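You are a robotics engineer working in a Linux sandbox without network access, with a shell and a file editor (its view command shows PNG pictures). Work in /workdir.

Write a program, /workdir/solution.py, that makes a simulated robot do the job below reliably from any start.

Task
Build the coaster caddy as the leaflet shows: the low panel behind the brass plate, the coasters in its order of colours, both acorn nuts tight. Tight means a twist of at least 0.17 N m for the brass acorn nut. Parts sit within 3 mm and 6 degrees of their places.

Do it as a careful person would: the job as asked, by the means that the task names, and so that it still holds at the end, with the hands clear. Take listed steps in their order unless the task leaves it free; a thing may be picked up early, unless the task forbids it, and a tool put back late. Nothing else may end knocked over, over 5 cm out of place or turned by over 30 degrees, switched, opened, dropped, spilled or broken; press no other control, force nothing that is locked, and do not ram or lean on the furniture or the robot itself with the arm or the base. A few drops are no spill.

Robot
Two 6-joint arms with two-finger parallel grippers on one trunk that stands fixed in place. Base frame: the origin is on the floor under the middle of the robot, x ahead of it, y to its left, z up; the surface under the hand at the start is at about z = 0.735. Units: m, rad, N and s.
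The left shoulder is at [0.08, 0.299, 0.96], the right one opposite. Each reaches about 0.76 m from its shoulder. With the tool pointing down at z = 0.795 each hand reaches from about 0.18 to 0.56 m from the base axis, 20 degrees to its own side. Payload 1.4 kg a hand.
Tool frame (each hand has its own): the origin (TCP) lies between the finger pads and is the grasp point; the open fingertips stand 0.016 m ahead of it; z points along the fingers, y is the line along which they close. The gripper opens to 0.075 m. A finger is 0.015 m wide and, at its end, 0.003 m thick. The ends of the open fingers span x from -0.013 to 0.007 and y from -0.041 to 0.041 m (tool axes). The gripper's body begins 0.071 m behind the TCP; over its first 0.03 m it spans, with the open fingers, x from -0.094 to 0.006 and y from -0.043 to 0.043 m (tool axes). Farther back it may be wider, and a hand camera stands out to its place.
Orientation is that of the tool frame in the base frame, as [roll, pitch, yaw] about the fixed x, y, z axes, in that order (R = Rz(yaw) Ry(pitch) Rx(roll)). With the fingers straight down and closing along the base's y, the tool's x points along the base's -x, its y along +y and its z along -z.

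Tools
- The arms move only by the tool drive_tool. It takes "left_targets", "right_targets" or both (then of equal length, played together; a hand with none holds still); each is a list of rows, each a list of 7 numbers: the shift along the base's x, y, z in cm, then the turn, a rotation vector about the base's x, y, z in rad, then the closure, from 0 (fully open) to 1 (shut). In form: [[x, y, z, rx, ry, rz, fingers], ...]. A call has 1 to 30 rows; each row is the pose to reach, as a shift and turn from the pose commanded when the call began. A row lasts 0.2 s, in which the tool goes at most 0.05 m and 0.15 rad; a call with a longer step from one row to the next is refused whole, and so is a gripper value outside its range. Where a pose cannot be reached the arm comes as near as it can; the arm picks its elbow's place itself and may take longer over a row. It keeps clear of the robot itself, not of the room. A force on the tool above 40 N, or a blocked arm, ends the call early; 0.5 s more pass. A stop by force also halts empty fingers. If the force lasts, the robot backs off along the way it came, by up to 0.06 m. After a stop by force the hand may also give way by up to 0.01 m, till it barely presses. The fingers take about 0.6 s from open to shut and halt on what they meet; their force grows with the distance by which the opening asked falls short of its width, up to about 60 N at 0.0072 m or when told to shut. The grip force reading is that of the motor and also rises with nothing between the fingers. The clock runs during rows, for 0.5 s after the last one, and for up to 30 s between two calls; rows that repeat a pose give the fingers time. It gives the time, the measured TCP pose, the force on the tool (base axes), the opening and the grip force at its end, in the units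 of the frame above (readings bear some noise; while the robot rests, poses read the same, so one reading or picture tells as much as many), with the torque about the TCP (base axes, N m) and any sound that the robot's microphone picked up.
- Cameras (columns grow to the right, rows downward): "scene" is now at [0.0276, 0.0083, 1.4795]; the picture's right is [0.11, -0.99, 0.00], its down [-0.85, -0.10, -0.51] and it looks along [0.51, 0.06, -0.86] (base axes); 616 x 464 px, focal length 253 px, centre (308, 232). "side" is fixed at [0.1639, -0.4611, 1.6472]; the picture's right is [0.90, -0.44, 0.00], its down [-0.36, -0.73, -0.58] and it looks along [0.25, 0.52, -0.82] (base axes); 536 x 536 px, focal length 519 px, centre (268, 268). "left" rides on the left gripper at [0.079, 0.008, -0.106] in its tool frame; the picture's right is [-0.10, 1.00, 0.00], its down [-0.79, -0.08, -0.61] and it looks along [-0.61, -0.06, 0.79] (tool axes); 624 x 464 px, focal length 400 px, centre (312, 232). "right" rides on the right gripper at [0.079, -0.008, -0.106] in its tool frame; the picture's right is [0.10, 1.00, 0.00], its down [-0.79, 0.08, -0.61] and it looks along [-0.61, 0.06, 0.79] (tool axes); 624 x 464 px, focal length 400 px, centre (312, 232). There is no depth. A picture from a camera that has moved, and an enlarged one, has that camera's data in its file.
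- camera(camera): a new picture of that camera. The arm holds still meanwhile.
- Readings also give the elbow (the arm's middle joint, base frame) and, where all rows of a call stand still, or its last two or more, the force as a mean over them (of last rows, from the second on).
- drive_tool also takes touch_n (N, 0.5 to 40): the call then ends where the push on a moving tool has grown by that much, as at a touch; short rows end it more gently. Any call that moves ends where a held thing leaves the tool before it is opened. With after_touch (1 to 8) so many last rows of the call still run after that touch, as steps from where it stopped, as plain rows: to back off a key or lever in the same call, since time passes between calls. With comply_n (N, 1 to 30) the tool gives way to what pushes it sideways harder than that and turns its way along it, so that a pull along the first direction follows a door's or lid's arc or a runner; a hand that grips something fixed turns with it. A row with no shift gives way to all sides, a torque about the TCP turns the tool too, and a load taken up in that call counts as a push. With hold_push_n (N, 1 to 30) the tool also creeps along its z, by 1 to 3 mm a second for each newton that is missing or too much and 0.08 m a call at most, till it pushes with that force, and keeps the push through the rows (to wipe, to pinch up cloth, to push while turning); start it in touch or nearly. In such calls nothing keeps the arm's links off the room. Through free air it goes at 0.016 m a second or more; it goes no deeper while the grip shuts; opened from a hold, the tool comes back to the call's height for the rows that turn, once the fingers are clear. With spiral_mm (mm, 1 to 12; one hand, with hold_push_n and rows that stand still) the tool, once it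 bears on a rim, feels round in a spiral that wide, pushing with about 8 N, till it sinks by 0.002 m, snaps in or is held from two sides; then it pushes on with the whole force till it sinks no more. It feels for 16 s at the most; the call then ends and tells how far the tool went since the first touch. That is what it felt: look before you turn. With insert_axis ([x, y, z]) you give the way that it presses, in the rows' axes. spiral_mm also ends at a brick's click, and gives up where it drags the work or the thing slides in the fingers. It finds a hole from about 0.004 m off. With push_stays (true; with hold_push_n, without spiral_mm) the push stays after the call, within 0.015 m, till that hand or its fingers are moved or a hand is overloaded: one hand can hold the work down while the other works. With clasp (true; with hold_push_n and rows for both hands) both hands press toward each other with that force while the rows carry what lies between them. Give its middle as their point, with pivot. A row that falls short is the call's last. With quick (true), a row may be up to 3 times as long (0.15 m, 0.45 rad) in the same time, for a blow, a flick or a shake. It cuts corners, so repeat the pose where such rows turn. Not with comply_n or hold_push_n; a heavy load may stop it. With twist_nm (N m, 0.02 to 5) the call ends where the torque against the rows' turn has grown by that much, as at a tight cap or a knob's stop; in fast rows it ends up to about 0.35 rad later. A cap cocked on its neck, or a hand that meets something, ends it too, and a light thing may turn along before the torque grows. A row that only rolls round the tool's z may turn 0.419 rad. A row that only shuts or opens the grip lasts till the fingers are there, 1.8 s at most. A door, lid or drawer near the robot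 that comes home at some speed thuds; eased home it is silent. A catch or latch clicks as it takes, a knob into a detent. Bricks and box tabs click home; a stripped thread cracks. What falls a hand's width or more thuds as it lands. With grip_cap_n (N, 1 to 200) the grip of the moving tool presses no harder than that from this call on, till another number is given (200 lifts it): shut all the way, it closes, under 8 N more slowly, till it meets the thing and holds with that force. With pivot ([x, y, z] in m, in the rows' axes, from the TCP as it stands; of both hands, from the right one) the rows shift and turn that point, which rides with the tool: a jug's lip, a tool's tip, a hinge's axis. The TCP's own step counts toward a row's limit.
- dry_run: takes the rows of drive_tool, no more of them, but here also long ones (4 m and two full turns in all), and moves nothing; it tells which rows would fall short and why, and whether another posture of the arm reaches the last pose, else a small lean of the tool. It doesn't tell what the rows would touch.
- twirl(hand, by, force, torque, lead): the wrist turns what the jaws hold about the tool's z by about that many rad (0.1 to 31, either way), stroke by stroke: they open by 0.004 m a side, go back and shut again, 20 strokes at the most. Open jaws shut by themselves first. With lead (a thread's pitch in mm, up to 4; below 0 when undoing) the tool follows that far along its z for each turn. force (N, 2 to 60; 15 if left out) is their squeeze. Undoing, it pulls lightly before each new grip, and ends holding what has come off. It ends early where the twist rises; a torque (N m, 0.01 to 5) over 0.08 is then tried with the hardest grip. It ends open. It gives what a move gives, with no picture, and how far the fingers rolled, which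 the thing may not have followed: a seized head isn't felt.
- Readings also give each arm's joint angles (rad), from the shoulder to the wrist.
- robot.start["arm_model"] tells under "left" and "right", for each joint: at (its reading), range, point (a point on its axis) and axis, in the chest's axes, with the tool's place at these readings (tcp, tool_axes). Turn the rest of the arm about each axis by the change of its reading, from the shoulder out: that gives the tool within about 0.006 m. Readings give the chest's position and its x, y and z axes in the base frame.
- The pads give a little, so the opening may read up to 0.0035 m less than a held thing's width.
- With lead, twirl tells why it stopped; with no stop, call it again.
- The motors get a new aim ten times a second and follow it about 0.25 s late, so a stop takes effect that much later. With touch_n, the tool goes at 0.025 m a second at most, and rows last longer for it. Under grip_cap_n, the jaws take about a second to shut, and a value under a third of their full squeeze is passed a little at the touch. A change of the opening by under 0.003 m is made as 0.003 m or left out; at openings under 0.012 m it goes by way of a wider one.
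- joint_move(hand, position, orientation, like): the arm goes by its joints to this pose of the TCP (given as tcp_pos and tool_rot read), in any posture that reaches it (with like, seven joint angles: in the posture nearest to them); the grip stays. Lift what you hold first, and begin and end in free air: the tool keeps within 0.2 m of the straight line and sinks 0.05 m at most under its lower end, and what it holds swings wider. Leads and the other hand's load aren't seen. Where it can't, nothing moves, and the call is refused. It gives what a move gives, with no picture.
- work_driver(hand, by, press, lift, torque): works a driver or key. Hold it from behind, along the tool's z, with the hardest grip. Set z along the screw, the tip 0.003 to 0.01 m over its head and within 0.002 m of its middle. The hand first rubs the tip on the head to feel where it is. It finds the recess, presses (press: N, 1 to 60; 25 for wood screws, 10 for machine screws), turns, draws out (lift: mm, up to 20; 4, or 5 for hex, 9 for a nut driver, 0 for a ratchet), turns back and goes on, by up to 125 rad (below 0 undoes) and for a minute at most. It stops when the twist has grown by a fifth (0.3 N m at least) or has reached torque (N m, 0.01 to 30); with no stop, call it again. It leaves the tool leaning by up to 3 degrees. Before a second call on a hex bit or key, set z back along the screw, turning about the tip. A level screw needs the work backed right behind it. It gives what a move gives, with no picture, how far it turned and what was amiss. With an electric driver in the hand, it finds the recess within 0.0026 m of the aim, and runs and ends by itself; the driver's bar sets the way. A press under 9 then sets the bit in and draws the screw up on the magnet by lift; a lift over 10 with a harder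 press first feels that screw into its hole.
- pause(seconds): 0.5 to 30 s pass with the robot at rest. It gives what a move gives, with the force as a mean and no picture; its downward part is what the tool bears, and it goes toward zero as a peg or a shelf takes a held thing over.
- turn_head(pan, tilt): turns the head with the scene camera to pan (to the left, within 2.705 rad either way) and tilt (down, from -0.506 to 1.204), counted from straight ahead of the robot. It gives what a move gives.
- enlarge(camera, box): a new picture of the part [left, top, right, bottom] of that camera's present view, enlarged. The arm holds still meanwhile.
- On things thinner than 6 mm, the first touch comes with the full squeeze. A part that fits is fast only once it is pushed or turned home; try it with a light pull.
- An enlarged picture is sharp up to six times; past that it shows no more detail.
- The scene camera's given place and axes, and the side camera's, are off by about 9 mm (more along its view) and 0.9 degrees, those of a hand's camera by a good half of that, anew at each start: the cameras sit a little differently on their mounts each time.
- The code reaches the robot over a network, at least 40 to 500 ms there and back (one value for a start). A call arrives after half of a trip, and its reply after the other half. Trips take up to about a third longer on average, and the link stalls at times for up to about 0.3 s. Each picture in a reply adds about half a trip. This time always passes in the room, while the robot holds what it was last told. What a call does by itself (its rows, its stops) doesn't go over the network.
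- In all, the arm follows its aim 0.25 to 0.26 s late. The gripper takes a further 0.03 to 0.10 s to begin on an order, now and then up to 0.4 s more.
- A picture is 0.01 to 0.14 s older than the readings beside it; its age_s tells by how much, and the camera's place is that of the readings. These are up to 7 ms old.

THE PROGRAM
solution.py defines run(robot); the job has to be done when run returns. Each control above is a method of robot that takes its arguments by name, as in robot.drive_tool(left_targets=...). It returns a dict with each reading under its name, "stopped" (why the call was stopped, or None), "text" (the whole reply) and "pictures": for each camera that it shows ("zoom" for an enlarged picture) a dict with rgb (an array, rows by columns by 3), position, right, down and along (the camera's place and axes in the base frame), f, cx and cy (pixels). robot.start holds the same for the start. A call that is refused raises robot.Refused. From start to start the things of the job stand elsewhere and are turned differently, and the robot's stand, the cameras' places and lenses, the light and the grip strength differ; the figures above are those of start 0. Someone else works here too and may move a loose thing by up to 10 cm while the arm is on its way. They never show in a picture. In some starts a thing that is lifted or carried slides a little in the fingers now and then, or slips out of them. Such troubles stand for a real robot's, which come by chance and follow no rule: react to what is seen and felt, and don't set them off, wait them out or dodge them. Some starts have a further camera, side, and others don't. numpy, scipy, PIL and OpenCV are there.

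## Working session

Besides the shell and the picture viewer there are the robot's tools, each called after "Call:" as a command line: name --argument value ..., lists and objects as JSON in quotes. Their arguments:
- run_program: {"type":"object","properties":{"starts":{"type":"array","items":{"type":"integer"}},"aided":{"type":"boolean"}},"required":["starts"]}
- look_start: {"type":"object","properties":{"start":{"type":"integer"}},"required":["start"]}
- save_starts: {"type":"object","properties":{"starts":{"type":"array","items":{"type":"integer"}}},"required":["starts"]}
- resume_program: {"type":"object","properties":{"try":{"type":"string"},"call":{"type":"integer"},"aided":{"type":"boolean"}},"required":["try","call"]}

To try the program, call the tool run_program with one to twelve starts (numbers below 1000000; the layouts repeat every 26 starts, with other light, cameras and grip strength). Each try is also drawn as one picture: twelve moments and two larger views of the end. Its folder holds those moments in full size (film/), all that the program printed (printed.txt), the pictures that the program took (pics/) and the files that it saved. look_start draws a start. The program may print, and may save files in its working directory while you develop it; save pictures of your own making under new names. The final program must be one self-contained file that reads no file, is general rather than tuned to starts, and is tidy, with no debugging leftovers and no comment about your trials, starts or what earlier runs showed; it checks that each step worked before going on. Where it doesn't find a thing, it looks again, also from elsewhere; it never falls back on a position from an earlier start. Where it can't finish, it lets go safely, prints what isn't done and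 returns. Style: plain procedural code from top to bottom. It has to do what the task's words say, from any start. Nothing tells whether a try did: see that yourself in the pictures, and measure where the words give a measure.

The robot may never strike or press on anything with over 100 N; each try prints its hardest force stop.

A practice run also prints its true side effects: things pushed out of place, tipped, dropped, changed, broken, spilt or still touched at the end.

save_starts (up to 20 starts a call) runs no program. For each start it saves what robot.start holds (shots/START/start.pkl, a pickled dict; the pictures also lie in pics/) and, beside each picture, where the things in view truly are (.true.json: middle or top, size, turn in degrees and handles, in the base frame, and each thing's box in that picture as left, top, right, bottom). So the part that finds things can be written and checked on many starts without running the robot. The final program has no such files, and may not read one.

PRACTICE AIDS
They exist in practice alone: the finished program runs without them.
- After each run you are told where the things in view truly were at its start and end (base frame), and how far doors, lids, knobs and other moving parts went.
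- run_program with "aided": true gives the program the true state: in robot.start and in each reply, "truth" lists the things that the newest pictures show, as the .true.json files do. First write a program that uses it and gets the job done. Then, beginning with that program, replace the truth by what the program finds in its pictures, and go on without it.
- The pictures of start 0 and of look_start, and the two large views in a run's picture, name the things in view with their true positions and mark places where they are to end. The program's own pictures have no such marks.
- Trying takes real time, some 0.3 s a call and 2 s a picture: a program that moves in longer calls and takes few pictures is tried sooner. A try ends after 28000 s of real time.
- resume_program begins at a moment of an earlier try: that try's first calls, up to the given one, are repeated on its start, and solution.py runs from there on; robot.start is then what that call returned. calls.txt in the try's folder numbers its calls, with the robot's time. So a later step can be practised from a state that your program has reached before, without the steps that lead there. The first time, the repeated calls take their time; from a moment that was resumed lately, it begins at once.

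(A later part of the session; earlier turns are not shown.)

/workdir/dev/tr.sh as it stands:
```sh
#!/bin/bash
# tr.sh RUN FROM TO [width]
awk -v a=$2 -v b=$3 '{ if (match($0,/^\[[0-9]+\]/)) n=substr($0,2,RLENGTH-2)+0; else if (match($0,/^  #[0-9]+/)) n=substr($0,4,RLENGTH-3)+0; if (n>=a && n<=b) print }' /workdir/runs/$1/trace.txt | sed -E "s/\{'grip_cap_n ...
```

```bash
cd /workdir; ls; ls runs | tail -20; wc -l src/*; dev/tr.sh 025_start105 72 280 170 | grep -E 'PLAN|TAKE|LOOK_FOR|DROPPED|SNAP|INSERT|failed' | head -120
```

```text
dev
old
pics
runs
shots
solution.py
src
start0
summ.py
summ2.py
019_start97
019_start98
019_start99
020_start89
021_start89
022_start100
022_start101
022_start102
022_start103
022_start104
022_start105
022_start106
022_start107
022_start108
022_start109
022_start86
022_start96
023_start105
024_start105
025_start105
  288 src/p1_shapes.py
  255 src/p2_vision.py
  220 src/p3_arms.py
  280 src/p4_moves.py
  302 src/p5_looking.py
  160 src/p6_planning.py
  276 src/p7_handling.py
  138 src/p8_job.py
 1919 total
[72] PLAN left end r at [0. 0. 86.] yaw -0 pitch 30 goal [-108. -10. 0.] 90 cost 0.46 drop 0
[80] TAKE left end True
[85] DROPPED left end
[88] LOOK_FOR left end False [30. -170. 0. 0. 0. 0.] None
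[89] SNAP left end [16.76 -95.53 -0. -0.05 -0.02 -6.38]
[89] LOOK_FOR left end False [30. -170. 0. 0. 0. 0.] None
[90] LOOK_FOR left end False [30. -170. 0. 0. 0. 0.] None
[92] LOOK_FOR left end False [30. -170. 0. 0. 0. 0.] None
[94] SNAP left end [-1.96 -142.92 -0.01 0.08 -0.05 -26.92]
[94] LOOK_FOR left end False [30. -170. 0. 0. 0. 0.] None
[96] LOOK_FOR left end False [30. -170. 0. 0. 0. 0.] None
[100] LOOK_FOR left end False [30. -170. 0. 0. 0. 0.] None
[100] travel failed left [-113.25 -231.11 197.17]
[102] SNAP left end [5.11 -110.74 -0.01 -0.02 -0.02 23.94]
[102] LOOK_FOR left end False [30. -170. 0. 0. 0. 0.] None
[104] SNAP left end [41.48 -171.27 4.07 -9.41 -0.27 0.88]
[104] SNAP left end [10.38 14.34 8.64 47.09 -13.46 -38.07]
[104] SNAP left end [0.91 15.58 22.48 47.77 -13.58 -37.35]
[104] SNAP left end [23.44 -369.56 19.03 -10.39 -3.73 1.27]
[104] LOOK_FOR left end False [30. -170. 0. 0. 0. 0.] None
[105] SNAP left end [16.84 -11.58 7.4 65.95 -22.95 -31.5 ]
[105] SNAP left end [-55.13 -283.32 7.7 -17.51 -5.18 28.75]
[105] LOOK_FOR left end False [30. -170. 0. 0. 0. 0.] None
[106] LOOK_FOR left end False [30. -170. 0. 0. 0. 0.] None
[108] SNAP left end [-2.95 -93.97 11.97 -0.19 0.22 1.1 ]
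[108] SNAP left end [-43.1 -110.11 15.28 24.44 -3.58 -2.33]
[108] LOOK_FOR left end False [30. -170. 0. 0. 0. 0.] None
[110] SNAP left end [27.34 -151.46 -13.86 7.32 -1.89 -8.38]
[110] SNAP left end [35.81 -147.06 19.74 20.08 -4.27 -18.66]
[110] LOOK_FOR left end False [30. -170. 0. 0. 0. 0.] None
[112] SNAP left end [-0.89 -117.04 10.57 -62.3 -1.16 -3.36]
[112] LOOK_FOR left end False [30. -170. 0. 0. 0. 0.] None
[116] SNAP left end [26.2 -158.87 10.42 0.24 2.18 -1.52]
[116] SNAP left end [-44.34 -270.24 9.4 -38.13 -2.32 17.32]
[116] LOOK_FOR left end False [30. -170. 0. 0. 0. 0.] None
[116] travel failed left [-113.25 -231.11 197.17]
[118] LOOK_FOR left end False [30. -170. 0. 0. 0. 0.] None
[119] PLAN tall panel l at [0. 0. 44.] yaw -90 pitch 30 goal [51. 2. 10.] 0 cost 0.79 drop 0
[126] TAKE tall panel True
[131] DROPPED tall panel
[134] SNAP tall panel [-29.52 241.57 -0.53 0.16 10.46 -2.48]
[134] LOOK_FOR tall panel True [-109.59 230.4 0. 0.02 -3.09 -0.02] None
[134] PLAN tall panel l at [0. 0. 58.] yaw -90 pitch 35 goal [50. 2. 10.] 0 cost 1.56 drop 0
[142] TAKE tall panel False
[144] PLAN tall panel l at [0. 0. 58.] yaw 90 pitch 35 goal [50. 2. 10.] -180 cost 1.66 drop 0
[154] TAKE tall panel False
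[156] PLAN tall panel l at [0. 15. 58.] yaw -90 pitch 30 goal [50. 2. 10.] -0 cost 1.67 drop 0
[166] TAKE tall panel False
[168] PLAN tall panel l at [0. 15. 58.] yaw 90 pitch 35 goal [50. 2. 10.] 180 cost 1.72 drop 0
[177] TAKE tall panel False
[179] PLAN tall panel l at [0. 30. 58.] yaw -90 pitch 30 goal [50. 2. 10.] -0 cost 1.86 drop 0
[188] TAKE tall panel False
[190] PLAN tall panel l at [0. -15. 58.] yaw -90 pitch 40 goal [50. 2. 10.] -0 cost 1.89 drop 0
[198] TAKE tall panel False
[202] LOOK_FOR tall panel True [-109.35 230.16 0. 0.05 -3.24 -0.02] None
[202] PLAN tall panel l at [0. -15. 58.] yaw 90 pitch 30 goal [51. 2. 10.] -180 cost 2.04 drop 0
[210] TAKE tall panel False
[212] PLAN tall panel l at [0. 30. 58.] yaw 90 pitch 40 goal [50. 2. 10.] -180 cost 2.04 drop 0
[220] TAKE tall panel False
[222] PLAN tall panel l at [0. 30. 58.] yaw -90 pitch -15 goal [51. 2. 10.] -180 cost 2.32 drop 0
[226] TAKE tall panel False
[230] LOOK_FOR tall panel True [-109.36 230.22 0. 0.07 -3.22 -0. ] None
[230] PLAN tall panel l at [0. -30. 58.] yaw -90 pitch 40 goal [51. 2. 10.] 0 cost 2.12 drop 0
[238] TAKE tall panel False
[240] PLAN tall panel l at [0. -15. 58.] yaw -90 pitch 30 goal [50. 2. 10.] -0 cost 2.23 drop 0
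[248] TAKE tall panel False
[251] PLAN first black coaster l at [10. 0. 81.] yaw -0 pitch 20 goal [-0. -11. 10.] -0 cost 0.65 drop 0
[258] TAKE first black coaster True
[263] DROPPED first black coaster
[266] SNAP first black coaster [33.89 164.52 -0.18 -7.9 -0.13 2.02]
[266] SNAP first black coaster [45.51 171.59 0.51 -10.32 -0.26 0.17]
[266] SNAP first black coaster [-54.49 90.34 -0.08 -1.22 0.16 0. ]
[266] LOOK_FOR first black coaster False [40. 150. 0. 0. 0. 0.] None
[267] SNAP first black coaster [-5.84 -108.1 0.09 -4.32 -0.02 -0.13]
[267] SNAP first black coaster [23.49 -106.56 0.07 -4.09 -0.03 1.28]
[267] SNAP first black coaster [-54.92 -105.01 -0.09 -2.54 -0.13 -0.24]
[267] LOOK_FOR first black coaster False [40. 150. 0. 0. 0. 0.] None
[268] SNAP first black coaster [38.57 166.23 -0.21 -6.54 -0.07 6.18]
[268] SNAP first black coaster [45.72 171.71 0.5 -10.12 -0.52 0.32]
[268] SNAP first black coaster [-51.59 94.51 -0.06 1.49 -0.18 -0.58]
[268] LOOK_FOR first black coaster False [40. 150. 0. 0. 0. 0.] None
[270] SNAP first black coaster [133.58 -25.08 -0.13 -9.32 3.04 -32.69]
[270] LOOK_FOR first black coaster False [40. 150. 0. 0. 0. 0.] None
[272] SNAP first black coaster [33.7 164.17 -0.48 -12.85 0.12 0.07]
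[272] SNAP first black coaster [45.04 171.82 0.37 -10.1 0.15 0.07]
[272] SNAP first black coaster [41.42 232.89 -0.27 8.32 0.55 0.17]
[272] SNAP first black coaster [37.47 339.49 0.03 6.68 -0.35 0.5 ]
[272] LOOK_FOR first black coaster False [40. 150. 0. 0. 0. 0.] None
[274] SNAP first black coaster [-3.25 -12.8 22.95 -1.23 -0.49 0.07]
[274] LOOK_FOR first black coaster True [37.39 229.34 -0.01 -0.05 -0.05 -0.25] None
[274] PLAN first black coaster NONE
```

```bash
cd /workdir; cat dev/e10.py; cat dev/build.py; ls runs/025_start105 | head -50
```

```text
DROPS={'left end':[((0,10,25),(-12,0,0))],'tall panel':[((7,0,60),(0,8,0))],'first black coaster':[((0,7,60),(-5,0,0))]}
_take=take
def take(cell,thing,plan):
    origin=place_of(thing)
    r=_take(cell,thing,plan)
    if r and DROPS.get(thing.name):
        shift,turn=DROPS[thing.name].pop(0);arm=plan.arm
        T=pose(shift)@origin@motion(np.r_[0,0,0,np.radians(turn)])
        straight(cell,arm,hand_for(arm,raised(T,30)));straight(cell,arm,hand_for(arm,T))
        arm.load=None;set_opening(cell,arm,plan.way.width+14);rise(cell,arm,40);set_opening(cell,arm,0)
        note('DROPPED',thing.name)
        raise Slipped
    return r
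def run(robot):
    robot=_begin(robot)
    cell=load_state(robot,'/workdir/runs/022_start105/state_0072_right_end.pkl');seats=assembly()
    for name in ('left end','tall panel','first black coaster'):
        try: fit_part(cell,cell.things[name],seats[name])
        except Unfinished as e:
            say(name,e);withdraw(cell)
    _end()
import sys,glob
parts=sorted(glob.glob('/workdir/src/p[0-9]*.py'))
text=''.join(open(p).read() for p in parts)
open('/workdir/dev/sol.py','w').write(text)
if len(sys.argv)>1:
    if sys.argv[1]=='final': open('/workdir/solution.py','w').write(text)
    else: open('/workdir/solution.py','w').write(text+'\n\n'+open('/workdir/dev/hooks.py').read()+'\n'+open(sys.argv[1]).read())
print(len(text.split('\n')),'lines')
calls.txt
film
film.png
log.pkl
o_0076.jpg
o_0088.jpg
o_0089.jpg
o_0090.jpg
o_0092.jpg
o_0094.jpg
o_0096.jpg
o_0100.jpg
o_0102.jpg
o_0104.jpg
o_0105.jpg
o_0106.jpg
o_0108.jpg
o_0110.jpg
o_0112.jpg
o_0116.jpg
o_0118.jpg
o_0122.jpg
o_0134.jpg
o_0137.jpg
o_0144.jpg
o_0148.jpg
o_0156.jpg
o_0160.jpg
o_0168.jpg
o_0172.jpg
o_0179.jpg
o_0183.jpg
o_0190.jpg
o_0193.jpg
o_0200.jpg
o_0202.jpg
o_0205.jpg
o_0212.jpg
o_0215.jpg
o_0222.jpg
o_0226.jpg
o_0228.jpg
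o_0230.jpg
o_0233.jpg
o_0240.jpg
o_0243.jpg
o_0250.jpg
o_0254.jpg
o_0266.jpg
o_0267.jpg
```

```bash
cd /workdir; cat src/p1_shapes.py src/p2_vision.py
```

```text
"""Builds the coaster caddy with both arms.

Lengths are millimetres and poses are 4 x 4 matrices. The working frame is that of the
project board: its origin lies on the middle of the mat, x away from the robot, z up.
Every thing is a model of convex solids whose edges are fitted to the pictures.
"""
import itertools
from types import SimpleNamespace as Record

import cv2
import numpy as np
from scipy.linalg import block_diag
from scipy.spatial import ConvexHull
from scipy.spatial.transform import Rotation


# ---------------------------------------------------------------- poses

def unit(v):
    return v / np.maximum(np.linalg.norm(v, axis=-1, keepdims=True), 1e-12)


def pose(position, axes=np.eye(3)):
    T = np.eye(4)
    T[:3, :3], T[:3, 3] = axes, position
    return T


def upright(x=0, y=0, z=0, yaw=0):
    """A pose that is turned about the vertical only (degrees)."""
    return pose((x, y, z), Rotation.from_euler("z", yaw, degrees=True).as_matrix())


def raised(T, height):
    return pose((0, 0, height)) @ T


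def tool_pose(position, yaw, pitch):
    """Fingers down, then leaning ahead by pitch, then turned by yaw (degrees)."""
    return pose(position, Rotation.from_euler("ZY", [yaw, 180 - pitch], degrees=True).as_matrix())


def heading(T):
    """The yaw of an upright thing or of a leaning tool, in degrees."""
    return np.degrees(np.arctan2(-T[0, 1], T[1, 1]))


def tilt_of(T):
    return np.degrees(np.arccos(np.clip(T[2, 2], -1, 1)))


def inverse(T):
    return pose(-T[:3, :3].T @ T[:3, 3], T[:3, :3].T)


def apply(T, points):
    return points @ np.swapaxes(T[..., :3, :3], -1, -2) + (T[:3, 3] if T.ndim == 2 else T[:, None, :3, 3])


def motion(step):
    """The pose, or the poses, given by a shift and a rotation vector."""
    step = np.asarray(step, float)
    T = np.zeros(step.shape[:-1] + (4, 4))
    T[..., :3, :3] = Rotation.from_rotvec(step[..., 3:]).as_matrix()
    T[..., :3, 3], T[..., 3, 3] = step[..., :3], 1
    return T


def between(A, B):
    """Shift and rotation vector from pose A to pose B, in the axes of A."""
    T = inverse(A) @ B
    return np.r_[T[:3, 3], Rotation.from_matrix(T[:3, :3]).as_rotvec()]


def angle_between(A, B):
    return np.degrees(np.linalg.norm(between(A, B)[3:]))


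def apart(A, B, lever=60):
    """How far two poses are apart, a turn counting by what it does at the lever's end."""
    step = between(A, B)
    return max(np.linalg.norm(step[:3]), lever * np.linalg.norm(step[3:]))


def spread(shift, turn):
    """Covariance of a pose from its deviations in mm and degrees."""
    return np.diag(np.r_[np.ones(3) * shift, np.radians(np.ones(3) * turn)] ** 2 + 1e-12)


def place_of(thing):
    return thing.pose if thing.parent is None else place_of(thing.parent) @ thing.pose


def put(thing, T, parent):
    """Sets a thing at T, from now on riding with parent."""
    thing.parent = parent
    thing.pose = T if parent is None else inverse(place_of(parent)) @ T


def rides_with(thing, other):
    return thing is not None and (thing is other or rides_with(thing.parent, other))


# ---------------------------------------------------------------- models

(MAT, WALNUT, BRASS, PINE, TAN, RED, BLACK, GREEN, WINE, HOLE, PAPER, TABLE, FINGER, ROBOT,
 UNKNOWN, LINE) = range(16)
TOP_COLOURS = np.array([
    [165, 185, 172], [72, 58, 49], [125, 95, 33], [195, 154, 104], [150, 105, 48], [111, 59, 53],
    [55, 53, 50], [65, 92, 67], [90, 51, 45], [15, 10, 8], [194, 199, 183], [165, 135, 93],
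    [50, 50, 47], [50, 50, 47], [153, 138, 110], [0, 0, 0]], float)
SIDE_COLOURS = np.array([
    [92, 74, 48], [48, 37, 27], [105, 85, 30], [97, 80, 50], [100, 70, 29], [73, 36, 29],
    [30, 26, 18], [33, 40, 21], [46, 23, 14], [15, 10, 8], [194, 199, 183], [157, 130, 93],
    [36, 35, 29], [36, 35, 29], [153, 138, 110], [0, 0, 0]], float)

ROD_Y, ROD_TOP, ROD_STEP, FLOOR, RIB_TOP = 93.4, 157.0, 144.0, 10.0, 23.5
END_HEIGHT, SHOULDER, GROOVE_X = 125.0, 66.0, 50.6
SLOT_PITCH, HANDLE_HEIGHT, BLOCK_HEIGHT = 26.0, 12.0, 10.0
NUT_SEAT, THREAD_LENGTH, THREAD_PITCH = FLOOR + END_HEIGHT + HANDLE_HEIGHT, 6.0, 1.0
NUT_MIDDLE = np.array([0, 0, 8.5])


def solid(corners, material, rounding):
    """A convex solid with its face planes and, for each edge, its ends and both face normals."""
    corners = np.array(corners, float)
    hull = ConvexHull(corners)
    planes, face = np.unique(hull.equations.round(6) + 0.0, axis=0, return_inverse=True)
    face = face.ravel()
    edges = [(*corners[np.delete(hull.simplices[i], k)], planes[face[i], :3], planes[face[j], :3])
             for i, around in enumerate(hull.neighbors) for k, j in enumerate(around)
             if face[i] < face[j]]
    return Record(corners=corners, planes=planes, edges=edges, rounding=rounding,
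                  materials=np.full(len(planes), material), low=corners.min(0), high=corners.max(0))


def box(xs, ys, zs, material, rounding=0.5):
    return solid(list(itertools.product(xs, ys, zs)), material, rounding)


def lifted(outline, axis, level):
    return np.insert(np.array(outline, float), axis, level, axis=1)


def prism(outline, axis, levels, material, rounding=0.5):
    return solid(np.concatenate([lifted(outline, axis, h) for h in levels]), material, rounding)


def circle(radius, count, centre=(0, 0)):
    angles = (np.arange(count) + 0.5) * 2 * np.pi / count
    return centre + radius * np.c_[np.cos(angles), np.sin(angles)]


def painted(outline, axis, level, facing, inner, outer):
    """The border of a patch of colour on a face."""
    points, normal = lifted(outline, axis, level), np.eye(3)[axis] * facing
    if np.cross(points[1] - points[0], points[2] - points[1]) @ normal < 0:
        points = points[::-1]
    return [(a, b, normal, inner, outer) for a, b in zip(points, np.roll(points, -1, 0))]


def depth_in(solids, points):
    """How far each point lies outside the nearest solid; below zero inside."""
    return np.min([(points @ s.planes[:, :3].T + s.planes[:, 3]).max(1) for s in solids], axis=0)


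def shape(solids, marks=(), plain=(), length=5.0):
    """A model: its solids, and its edges and marks cut into short pieces. Plain solids give none."""
    lines = [(a, b, n1, n2, s.rounding, -1, -1) for s in solids for a, b, n1, n2 in s.edges]
    lines += [(np.array(a), np.array(b), n, n, 0, inner, outer) for a, b, n, inner, outer in marks]
    rows = []
    for a, b, *rest in lines:
        count = max(1, round(np.linalg.norm(b - a) / length))
        rows += [np.hstack([a + (b - a) * (k + 0.5) / count, (b - a) / (2 * count), *rest])
                 for k in range(count)]
    rows, every = np.reshape(rows, (-1, 15)), [*solids, *plain]
    middle, n1, n2 = rows[:, :3], rows[:, 6:9], rows[:, 9:12]
    cosine = (n1 * n2).sum(1, keepdims=True)
    over = [middle + 0.3 * (a + unit(a * cosine - b)) for a, b in ((n1, n2), (n2, n1))]
    rows = rows[(rows[:, 13] >= 0) | (np.minimum(*[depth_in(every, p) for p in over]) > 0)]
    corners = np.concatenate([s.corners for s in every])
    return Record(solids=every, low=corners.min(0), high=corners.max(0), middle=rows[:, :3],
                  half=rows[:, 3:6], n1=rows[:, 6:9], n2=rows[:, 9:12], rounding=rows[:, 12:13],
                  paint=rows[:, 13:15].astype(int))


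def board_shape():
    """The cutting mat with its grid, back rail, label and the holders of the parts."""
    solids = [box((-175, 175), (-370, 370), (-9, 0), MAT, 0),
              box((168.7, 175), (-370, 370), (0, 23.8), PINE, 0)]
    for s in (-1, 1):
        solids += [box((5.4, 74.6), (y + s * 4.1, y + s * 9.4), (0, 15.5), PINE, 0)
                   for y in 150 + 37 * np.arange(6)]
        solids += [box((-4.8, 64.8), (y + s * 9, y + s * 14.6), (0, 13.5), PINE, 0) for y in (-170, -240)]
        solids += [box((x + s * 4.3, x + s * 9.5), (185.4, 304.6), (0, 11.3), PINE, 0) for x in (-45, -100)]
        solids += [box((-114.8, -65.2), (s * 60 - 214.8, s * 60 - 205.2), (0, BLOCK_HEIGHT), PINE, 0)]
    xs, ys, up = -167.49 + 25.39 * np.arange(13), -353.85 + 25.41 * np.arange(29), np.eye(3)[2]
    grid = [((x, ys[0], 0), (x, ys[-1], 0), up, LINE, MAT) for x in xs]
    grid += [((xs[0], y, 0), (160, y, 0), up, LINE, MAT) for y in ys]
    return shape(solids, grid, [box((-165, -131), (-76, 76), (-1, 0.3), PAPER),
                                box((-200, 300), (-450, 450), (-40, -9), TABLE)], length=8)


def base_shape():
    sides = [-84.5, *[(k - 2.5) * SLOT_PITCH + s * 3.7 for k in range(6) for s in (-1, 1)], 84.5]
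    solids = [box((-62, 62), (-112, 112), (0, FLOOR), WALNUT, 2)]
    solids += [box((-45.5, 45.5), sides[k:k + 2], (FLOOR, RIB_TOP), WALNUT, 0.1) for k in range(0, 14, 2)]
    solids += [prism(circle(2.92, 16, (0, y)), 2, (FLOOR, ROD_TOP), BRASS, 0.8) for y in (-ROD_Y, ROD_Y)]
    return shape(solids, plain=[box((-63.5, -62), (-30, 30), (1, FLOOR), BRASS)])


def end_shape():
    """Grooves on the +y face, star on the -y face."""
    top = [(-43.2, SHOULDER), (43.2, SHOULDER), (16.2, END_HEIGHT), (-16.2, END_HEIGHT)]
    solids = [prism(top, 1, (-8, 8), WALNUT, 2.7), box((-47.3, 47.3), (-8, 8), (0, SHOULDER), WALNUT, 1.4),
              prism(circle(26.45, 24, (0, 48)), 1, (-8.6, -8), TAN, 0.1)]
    for s in (-1, 1):
        solids += [box((s * 47.3, s * 53.9), (-8, 3.4), (0, SHOULDER), WALNUT, 1.4),
                   box((s * 53.9, s * 60), (-8, 8), (0, SHOULDER), WALNUT, 1.4)]
    return shape(solids, painted(circle(3.68, 10), 2, END_HEIGHT, 1, HOLE, WALNUT))


def panel_shape(height):
    sheet = box((-3, 3), (-89.5, 89.5), (0, height), TAN, 1.2)
    sheet.materials[np.abs(sheet.planes[:, 0]) < 0.5] = WINE
    return shape([sheet])


def coaster_shape(colour):
    outline = [(32 * sx + 13 * np.cos(a), 45 + 32 * sz + 13 * np.sin(a))
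               for k, (sx, sz) in enumerate([(1, 1), (-1, 1), (-1, -1), (1, -1)])
               for a in (k + np.linspace(0, 1, 5)) * np.pi / 2]
    rings = [line for s in (-1, 1) for radius, inner, outer in ((34.4, TAN, colour), (30.8, colour, TAN))
             for line in painted(circle(radius, 36, (0, 45)), 1, 3 * s, s, inner, outer)]
    return shape([prism(outline, 1, (-3, 3), colour, 0.9)], rings)


def handle_shape():
    solids = [box((-13, 13), ys, (0, HANDLE_HEIGHT), material, 0.5)
              for ys, material in (((-108, -58.7), WALNUT), ((-58.7, 58.7), RED), ((58.7, 108), WALNUT))]
    return shape(solids, [line for y in (-ROD_Y, ROD_Y)
                          for line in painted(circle(4.17, 10, (0, y)), 2, HANDLE_HEIGHT, 1, HOLE, WALNUT)])


def nut_shape():
    profile = [(11.8, 0), (12.35, 0.6), (12.35, 11.7), (10.4, 14.9), (7.9, 17.4), (4.8, 19), (2, 19.7)]
    return shape([solid(np.concatenate([lifted(circle(r, 24), 2, z) for r, z in profile]), BRASS, 0)],
                 painted(circle(3.3, 10), 2, 0, -1, HOLE, BRASS))


# Sections of a finger in the tool frame: z, x of its near and far edge, y of its outer and inner face.
FINGER_SECTIONS = np.array([
    [15.0, 5.42, -5.13, 2.91, 0.09], [7.2, 5.47, -13.38, 4.31, 0.19], [-5.8, 5.46, -23.88, 6.6, 0.39],
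    [-12.8, 5.81, -30.49, 7.72, 0.94], [-19.8, 5.96, -36.56, 10.52, 1.29], [-27.8, 5.98, -44.1, 13.87, 1.86],
    [-37.8, 5.97, -55, 18.09, 1], [-47.8, 5.86, -75, 22.4, 1], [-71, 6, -88, 30, 1]])


def finger_shape(side):
    cuts = [[(near, side * outer, z), (near, side * inner, z), (far, side * inner, z)]
            for z, near, far, outer, inner in FINGER_SECTIONS]
    slabs = [solid(a + b, FINGER, 0) for a, b in zip(cuts, cuts[1:])]
    return shape(slabs[:6], plain=slabs[6:], length=2.5)


def gripper_shape():
    return shape([], plain=[box((-94, 6), (-43, 43), (-101, -71), ROBOT),
                            prism(circle(32, 8, (-44, 0)), 2, (-200, -101), ROBOT),
                            box((-15, 60), (-8, 8), (-140, -120), ROBOT)])


def link_shape(length):
    return shape([], plain=[prism(circle(45, 8), 2, (-35, length + 35), ROBOT)])


def new_thing(name, model, T=np.eye(4), parent=None):
    return Record(name=name, shape=model, pose=T, home=T, parent=parent, dropped=False)


def kit():
    """The board and the parts that it has holders for."""
    end = end_shape()
    things = [new_thing("board", board_shape()), new_thing("base", base_shape()),
              new_thing("right end", end, upright(30, -240)), new_thing("left end", end, upright(30, -170)),
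              new_thing("tall panel", panel_shape(64), upright(-45, 245)),
              new_thing("low panel", panel_shape(36), upright(-100, 245)),
              new_thing("handle", handle_shape(), upright(-90, -210, BLOCK_HEIGHT))]
    things += [new_thing(f"coaster {k}", coaster_shape(BLACK), upright(40, 150 + 37 * k)) for k in range(6)]
    return {thing.name: thing for thing in things}


# ---------------------------------------------------------------- vision

EDGE_WORTH = 0.4  # neighbouring pieces of an edge err alike, so each counts for less than one measurement


def new_view(picture, eye):
    """A picture, taken from the place of the frame eye."""
    rgb = np.asarray(picture["rgb"], np.float32)
    return Record(image=cv2.GaussianBlur(rgb, (0, 0), 0.6), f=picture["f"], eye=eye,
                  centre=np.array([picture["cx"], picture["cy"]]) - 0.5, size=np.array(rgb.shape[1::-1]))


def to_pixels(view, points):
    """Pixels of points that are given in the camera's own frame."""
    return points[..., :2] / np.maximum(points[..., 2:], 1.0) * view.f + view.centre


def project(view, points):
    return to_pixels(view, apply(inverse(place_of(view.eye)), points))


def colour_of(material, light):
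    return SIDE_COLOURS[material] + (TOP_COLOURS - SIDE_COLOURS)[material] * light[:, None]


def cast(view, pixels, things):
    """What each pixel should show: point, distance, material, colour and the thing's index."""
    camera = place_of(view.eye)
    rays = unit(np.c_[(pixels - view.centre) / view.f, np.ones(len(pixels))]) @ camera[:3, :3].T
    distance, material = np.full(len(rays), 5000.0), np.full(len(rays), UNKNOWN)
    light, owner = np.ones(len(rays)), np.full(len(rays), -1)
    for index, thing in enumerate(things):
        T = place_of(thing)
        origin, ways = apply(inverse(T), camera[:3, 3]), rays @ T[:3, :3]
        for s in thing.shape.solids:
            middle = (s.low + s.high) / 2 - origin
            near = np.flatnonzero(middle @ middle - (ways @ middle) ** 2 < np.sum((s.high - s.low) ** 2) / 4)
            slope = s.planes[:, :3] @ ways[near].T + 1e-12
            meet = -(s.planes[:, :3] @ origin + s.planes[:, 3])[:, None] / slope
            entries = np.where(slope < 0, meet, -np.inf)
            entry, leave = entries.max(0), np.where(slope > 0, meet, np.inf).min(0)
            hit = (entry > 0) & (entry < leave) & (entry < distance[near])
            face, near = entries[:, hit].argmax(0), near[hit]
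            distance[near], material[near], owner[near] = entry[hit], s.materials[face], index
            light[near] = np.clip(s.planes[face, :3] @ T[2, :3], 0, 1)
    return Record(point=camera[:3, 3] + rays * distance[:, None], distance=distance, material=material,
                  light=light, colour=colour_of(material, light), owner=owner)


def facing_edges(thing, origin):
    """The edge pieces of a thing that face a camera, shifted as far as their rounding makes them seem."""
    model, T = thing.shape, place_of(thing)
    sight = unit(apply(inverse(T), origin) - model.middle)
    a, b = (model.n1 * sight).sum(1), (model.n2 * sight).sum(1)
    cosine, mark = (model.n1 * model.n2).sum(1), model.paint[:, 0] >= 0
    rim, ridge = (a > 0) != (b > 0), unit(model.n1 + model.n2)
    outward = unit(np.cross(model.half, sight))
    outward *= np.sign((outward * np.where(mark[:, None], np.cross(model.half, model.n1), ridge))
                       .sum(1, keepdims=True))
    core = model.middle - model.rounding * (model.n1 + model.n2) / (1.001 + cosine[:, None])
    points = core + model.rounding * np.where(rim[:, None], outward, ridge)
    keep = np.where(mark, a > 0.2, np.where(cosine < 0.8, np.maximum(a, b) > 0.12, rim))
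    R = T[:3, :3].T
    return apply(T, points[keep]), model.half[keep] @ R, outward[keep] @ R, model.paint[keep]


def subset(record, chosen):
    return Record(**{key: value[chosen] for key, value in vars(record).items()})


def expected_edges(view, things, used):
    """The edge pieces of the used things that the view should show with some contrast."""
    camera = place_of(view.eye)
    found = [facing_edges(thing, camera[:3, 3]) for thing in used]
    e = Record(**{key: np.concatenate(parts)
                  for key, parts in zip(("point", "half", "outward", "paint"), zip(*found))})
    numbers = {id(thing): index for index, thing in enumerate(things)}
    e.owner = np.repeat([numbers[id(thing)] for thing in used], [len(f[0]) for f in found])
    e.pixel = project(view, e.point)
    e.along = project(view, e.point + e.half) - e.pixel
    e.length = np.linalg.norm(e.along, axis=1)
    e = subset(e, (e.pixel > 6).all(1) & (e.pixel < view.size - 7).all(1) & (e.length > 0.7)
               & ((e.point - camera[:3, 3]) @ camera[:3, 2] > 30))
    e.across = unit(e.along[:, ::-1] * [1, -1])
    e.across *= np.sign(((project(view, e.point + e.outward) - e.pixel) * e.across).sum(1, keepdims=True))
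    e.distance, e.line = np.linalg.norm(e.point - camera[:3, 3], axis=1), e.paint[:, 0] == LINE
    aside = np.where(e.line, 4.0, 2.0)[:, None] * e.across
    both = cast(view, np.r_[e.pixel - aside, e.pixel + aside], things)
    inner, outer = subset(both, slice(len(aside))), subset(both, slice(len(aside), None))
    mark, slack = e.paint[:, :1] >= 0, 4 + 8 * e.distance / view.f
    first = np.where(mark, colour_of(e.paint[:, 0], inner.light), inner.colour)
    second = np.where(mark, colour_of(e.paint[:, 1], outer.light), outer.colour)
    e.step, e.tones = unit(second - first), tones(second) - tones(first)
    e.contrast = np.linalg.norm(second - first, axis=1) / (np.linalg.norm(first + second, axis=1) / 2 + 30)
    seen = (inner.owner == e.owner) & (np.abs(inner.distance - e.distance) < 3 * slack)
    seen &= (np.minimum(inner.distance, outer.distance) > e.distance - slack - 4) & (outer.material != ROBOT)
    seen &= ~mark[:, 0] | (outer.owner == e.owner)
    seen &= np.where(e.line, (inner.material == MAT) & (outer.material == MAT), e.contrast > 0.2)
    return subset(e, seen)


def find_edges(view, e, reach):
    """Offset in pixels from each expected piece to the edge in the picture, and how clear that is."""
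    widest = int(np.ceil(reach.max()))
    across, along = np.arange(-widest - 3, widest + 4), np.linspace(-0.85, 0.85, 5)
    grid = (e.pixel[:, None, None] + across[:, None, None] * e.across[:, None, None]
            + along[:, None] * e.along[:, None, None]).astype(np.float32)
    strip = cv2.remap(view.image, grid.reshape(len(grid), -1, 2), None, cv2.INTER_LINEAR,
                      borderMode=cv2.BORDER_REPLICATE).reshape(len(grid), -1, len(along), 3).mean(2)
    step = ((strip[:, 3:-1] - strip[:, 1:-3]) * e.step[:, None]).sum(2)
    level = np.linalg.norm(strip[:, 3:-1] + strip[:, 1:-3], axis=2) / 2 + 30
    grey = strip.mean(2)
    dip, slant = (grey[:, 4:] + grey[:, :-4]) / 2 - grey[:, 2:-2], np.abs(grey[:, 4:] - grey[:, :-4])
    thin = (dip - slant / 2) / (grey[:, 2:-2] + 20) / 0.025 * (dip < grey[:, 2:-2] / 4)
    signal = np.where(e.line[:, None], dip, step)
    clear = np.where(e.line[:, None], thin, step / level / (0.45 * e.contrast[:, None].clip(0.3, 0.9)))
    before, here, after, offsets = signal[:, :-2], signal[:, 1:-1], signal[:, 2:], across[3:-3]
    peak = (here >= before) & (here > after) & (np.abs(offsets) <= reach[:, None] + 0.5)
    clear = peak * clear[:, 1:-1].clip(0, 1) * (0.6 + 0.4 * here / np.maximum(here.max(1, keepdims=True), 1e-6))
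    best = np.arange(len(grid)), (clear * np.exp(-0.5 * (offsets / (0.6 * reach[:, None])) ** 2)).argmax(1)
    fine = 0.5 * (before - after)[best] / np.minimum((before - 2 * here + after)[best], -1e-6)
    return offsets[best[1]] + fine.clip(-0.5, 0.5), np.where(clear[best] > 0.3, clear[best], 0)


def edge_slopes(view, e, things, frames):
    """How many pixels each edge piece moves for small motions of the frames."""
    camera = place_of(view.eye)
    local = apply(inverse(camera), e.point)
    slope = (np.c_[e.across, -(e.across * local[:, :2]).sum(1) / local[:, 2]]
             * view.f / local[:, 2:]) @ camera[:3, :3].T
    blocks = []
    for frame in frames:
        T = place_of(frame)
        sign = np.array([rides_with(t, frame) for t in things], float)[e.owner] - rides_with(view.eye, frame)
        blocks += [sign[:, None] * part @ T[:3, :3] for part in (slope, np.cross(e.point - T[:3, 3], slope))]
    return np.hstack(blocks)


def fit(views, things, used, free, rounds=6, first_reach=14):
    """Moves the free frames, given as (frame, covariance), until the models match the pictures.

    Returns each frame's new covariance and, for each used thing, how many of its edge pieces
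    should show and the share of them that was found.
    """
    frames, starts = [f for f, _ in free], [f.pose for f, _ in free]
    prior = np.zeros((6 * len(free),) * 2)
    for k, (_, covariance) in enumerate(free):
        prior[6 * k:6 * k + 6, 6 * k:6 * k + 6] = covariance
    stiffness, covariance, limits = np.linalg.inv(prior), prior, np.geomspace(first_reach, 2, rounds - 1)
    for limit in [*limits, 2]:
        rows = [np.zeros((0, 5 + len(prior)))]
        for view in views:
            e = expected_edges(view, things, used)
            if len(e.point):
                J = edge_slopes(view, e, things, frames)
                reach = np.clip(3 * np.sqrt(((J @ prior) * J).sum(1)), 2, limit)
                offset, clear = find_edges(view, e, reach)
                noise = np.maximum(np.hypot(0.35, 0.15 * view.f / e.distance), reach / 4)
                rows.append(np.c_[offset, clear * ~(e.line & (reach > 5)), noise, e.owner, e.line, J])
        rows = np.concatenate(rows)
        (offset, clear, noise, owner, line), J = rows[:, :5].T, rows[:, 5:]
        moved = np.concatenate([between(start, frame.pose) for start, frame in zip(starts, frames)])
        step = np.zeros(len(prior))
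        for _ in range(6):
            weight = EDGE_WORTH * clear / (noise ** 2 + (offset - J @ step) ** 2)
            covariance = np.linalg.inv(J.T @ (J * weight[:, None]) + stiffness)
            step = covariance @ (J.T @ (weight * offset) - stiffness @ moved)
        for k, frame in enumerate(frames):
            frame.pose = frame.pose @ motion(step[6 * k:6 * k + 6])
    good = (clear > 0) & (np.abs(offset - J @ step) < 2 * noise)
    own = {t.name: (owner == k) & (line == 0) for k, t in enumerate(things)}
    return Record(covariance={f.name: covariance[6 * k:6 * k + 6, 6 * k:6 * k + 6] for k, f in enumerate(frames)},
                  count={name: int(m.sum()) for name, m in own.items()},
                  share={name: good[m].sum() / max(m.sum(), 1) for name, m in own.items()},
                  overall=good[line == 0].sum() / max((line == 0).sum(), 20))


def tones(colours):
    """Brightness and two hues; a change of light or colour cast only adds a constant to them."""
    r, g, b = np.moveaxis(np.log(colours + 12.0), -1, 0)
    return np.stack([g, 2 * (r - g), 2 * (b - g)], -1).astype(np.float32)


def pixel_grid(low, high, count):
    gap = np.sqrt(np.prod(high - low) / count)
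    return np.mgrid[low[0] + gap / 2:high[0]:gap, low[1] + gap / 2:high[1]:gap].reshape(2, -1).T


def tone_image(view, blur, hiding):
    """The picture's tones, and as a fourth layer where none of the hiding things is in the way."""
    columns, lines = view.size // 8
    pixels = (np.mgrid[:lines, :columns].reshape(2, -1).T[:, ::-1] + 0.5) * 8 - 0.5
    free = (cast(view, pixels, hiding).owner < 0).reshape(lines, columns).astype(np.float32)
    free = cv2.resize(cv2.erode(free, np.ones((3, 3))), tuple(view.size))
    return np.dstack([cv2.GaussianBlur(tones(view.image), (0, 0), blur), free])


def likeness(view, layers, points, expected):
    """For each set of points in the camera's frame, how well the picture follows the expected tones."""
    seen = cv2.remap(layers, to_pixels(view, points).astype(np.float32), None, cv2.INTER_LINEAR)
    weight = seen[..., 3:] > 0.99
    total = weight.sum(1, keepdims=True) + 1e-3
    a, b = [(x - (x * weight).sum(1, keepdims=True) / total) * weight for x in (seen[..., :3], expected)]
    match = (a * b).sum((1, 2)) / np.sqrt((a * a).sum((1, 2)) * (b * b).sum((1, 2)) + 1e-3)
    return match * np.minimum(1, total[:, 0, 0] / (0.2 * len(expected)))


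def rough_fit(view, things, hiding, frame, covariance, seed):
    """Random search for the pose of a frame that carries the camera, by the colours of the picture."""
    random, start = np.random.default_rng(seed), frame.pose
    mean, scatter, stiffness = np.zeros(6), 1.5 * covariance, np.linalg.inv(covariance)
    to_eye = inverse(place_of(view.eye)) @ place_of(frame)
    for blur, count in ((9, 1500), (8, 500), (6, 400), (5, 300), (4, 300), (3, 300), (2, 200), (2, 200)):
        hits = cast(view, pixel_grid(-0.08 * view.size, 1.08 * view.size, 2000), things)
        hits = subset(hits, hits.owner >= 0)
        points, expected = hits.point.astype(np.float32), tones(hits.colour)
        steps = random.multivariate_normal(mean, scatter, count)
        outer = place_of(frame) @ inverse(frame.pose) @ start
        cameras = (to_eye @ np.linalg.inv(outer @ motion(steps))).astype(np.float32)
        scores = likeness(view, tone_image(view, blur, hiding), apply(cameras, points), expected)
        best = steps[np.argsort(0.002 * ((steps @ stiffness) * steps).sum(1) - scores)[:25]]
        scatter = 0.15 * scatter + (best - mean).T @ (best - mean) / len(best) * 0.5 + np.cov(best.T) * 0.5
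        mean = best[:12].mean(0)
        frame.pose = start @ motion(mean)
    return scores.max()


def sweep(view, things, used, frame, steps, blur):
    """How well the edges of the used things would match the picture after each step of the frame."""
    e, T = expected_edges(view, things, used), place_of(frame)
    if len(e.point) < 8:
        return np.zeros(len(steps))
    e, scores = subset(e, slice(None, None, 1 + len(e.point) // 150)), []
    image = cv2.GaussianBlur(tones(view.image), (0, 0), blur)
    for some in np.array_split(steps, 1 + len(steps) // 5000):
        moves = T @ motion(some) @ inverse(T)
        moves = np.linalg.inv(moves) if rides_with(view.eye, frame) else moves
        pixels = to_pixels(view, apply(inverse(place_of(view.eye)) @ moves, e.point))
        inner, outer = [cv2.remap(image, (pixels + s * 2 * blur * e.across).astype(np.float32), None,
                                  cv2.INTER_LINEAR, borderMode=cv2.BORDER_REPLICATE) for s in (-1, 1)]
        change = outer - inner
        size = np.maximum(np.linalg.norm(change, axis=2), 0.6 * np.linalg.norm(e.tones, axis=1))
        scores.append(((change * unit(e.tones)).sum(2) / size).sum(1) / (len(e.point) + 20))
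    return np.concatenate(scores)


def span(limit, step):
    return step * np.arange(-(limit // step), limit // step + 1)


def grid_steps(x=(0,), y=(0,), z=(0,), roll=(0,), pitch=(0,), yaw=(0,)):
    """Every combination of the given shifts and turns (degrees)."""
    return np.array(list(itertools.product(x, y, z, roll, pitch, yaw))) * np.repeat([1, np.pi / 180], 3)
```

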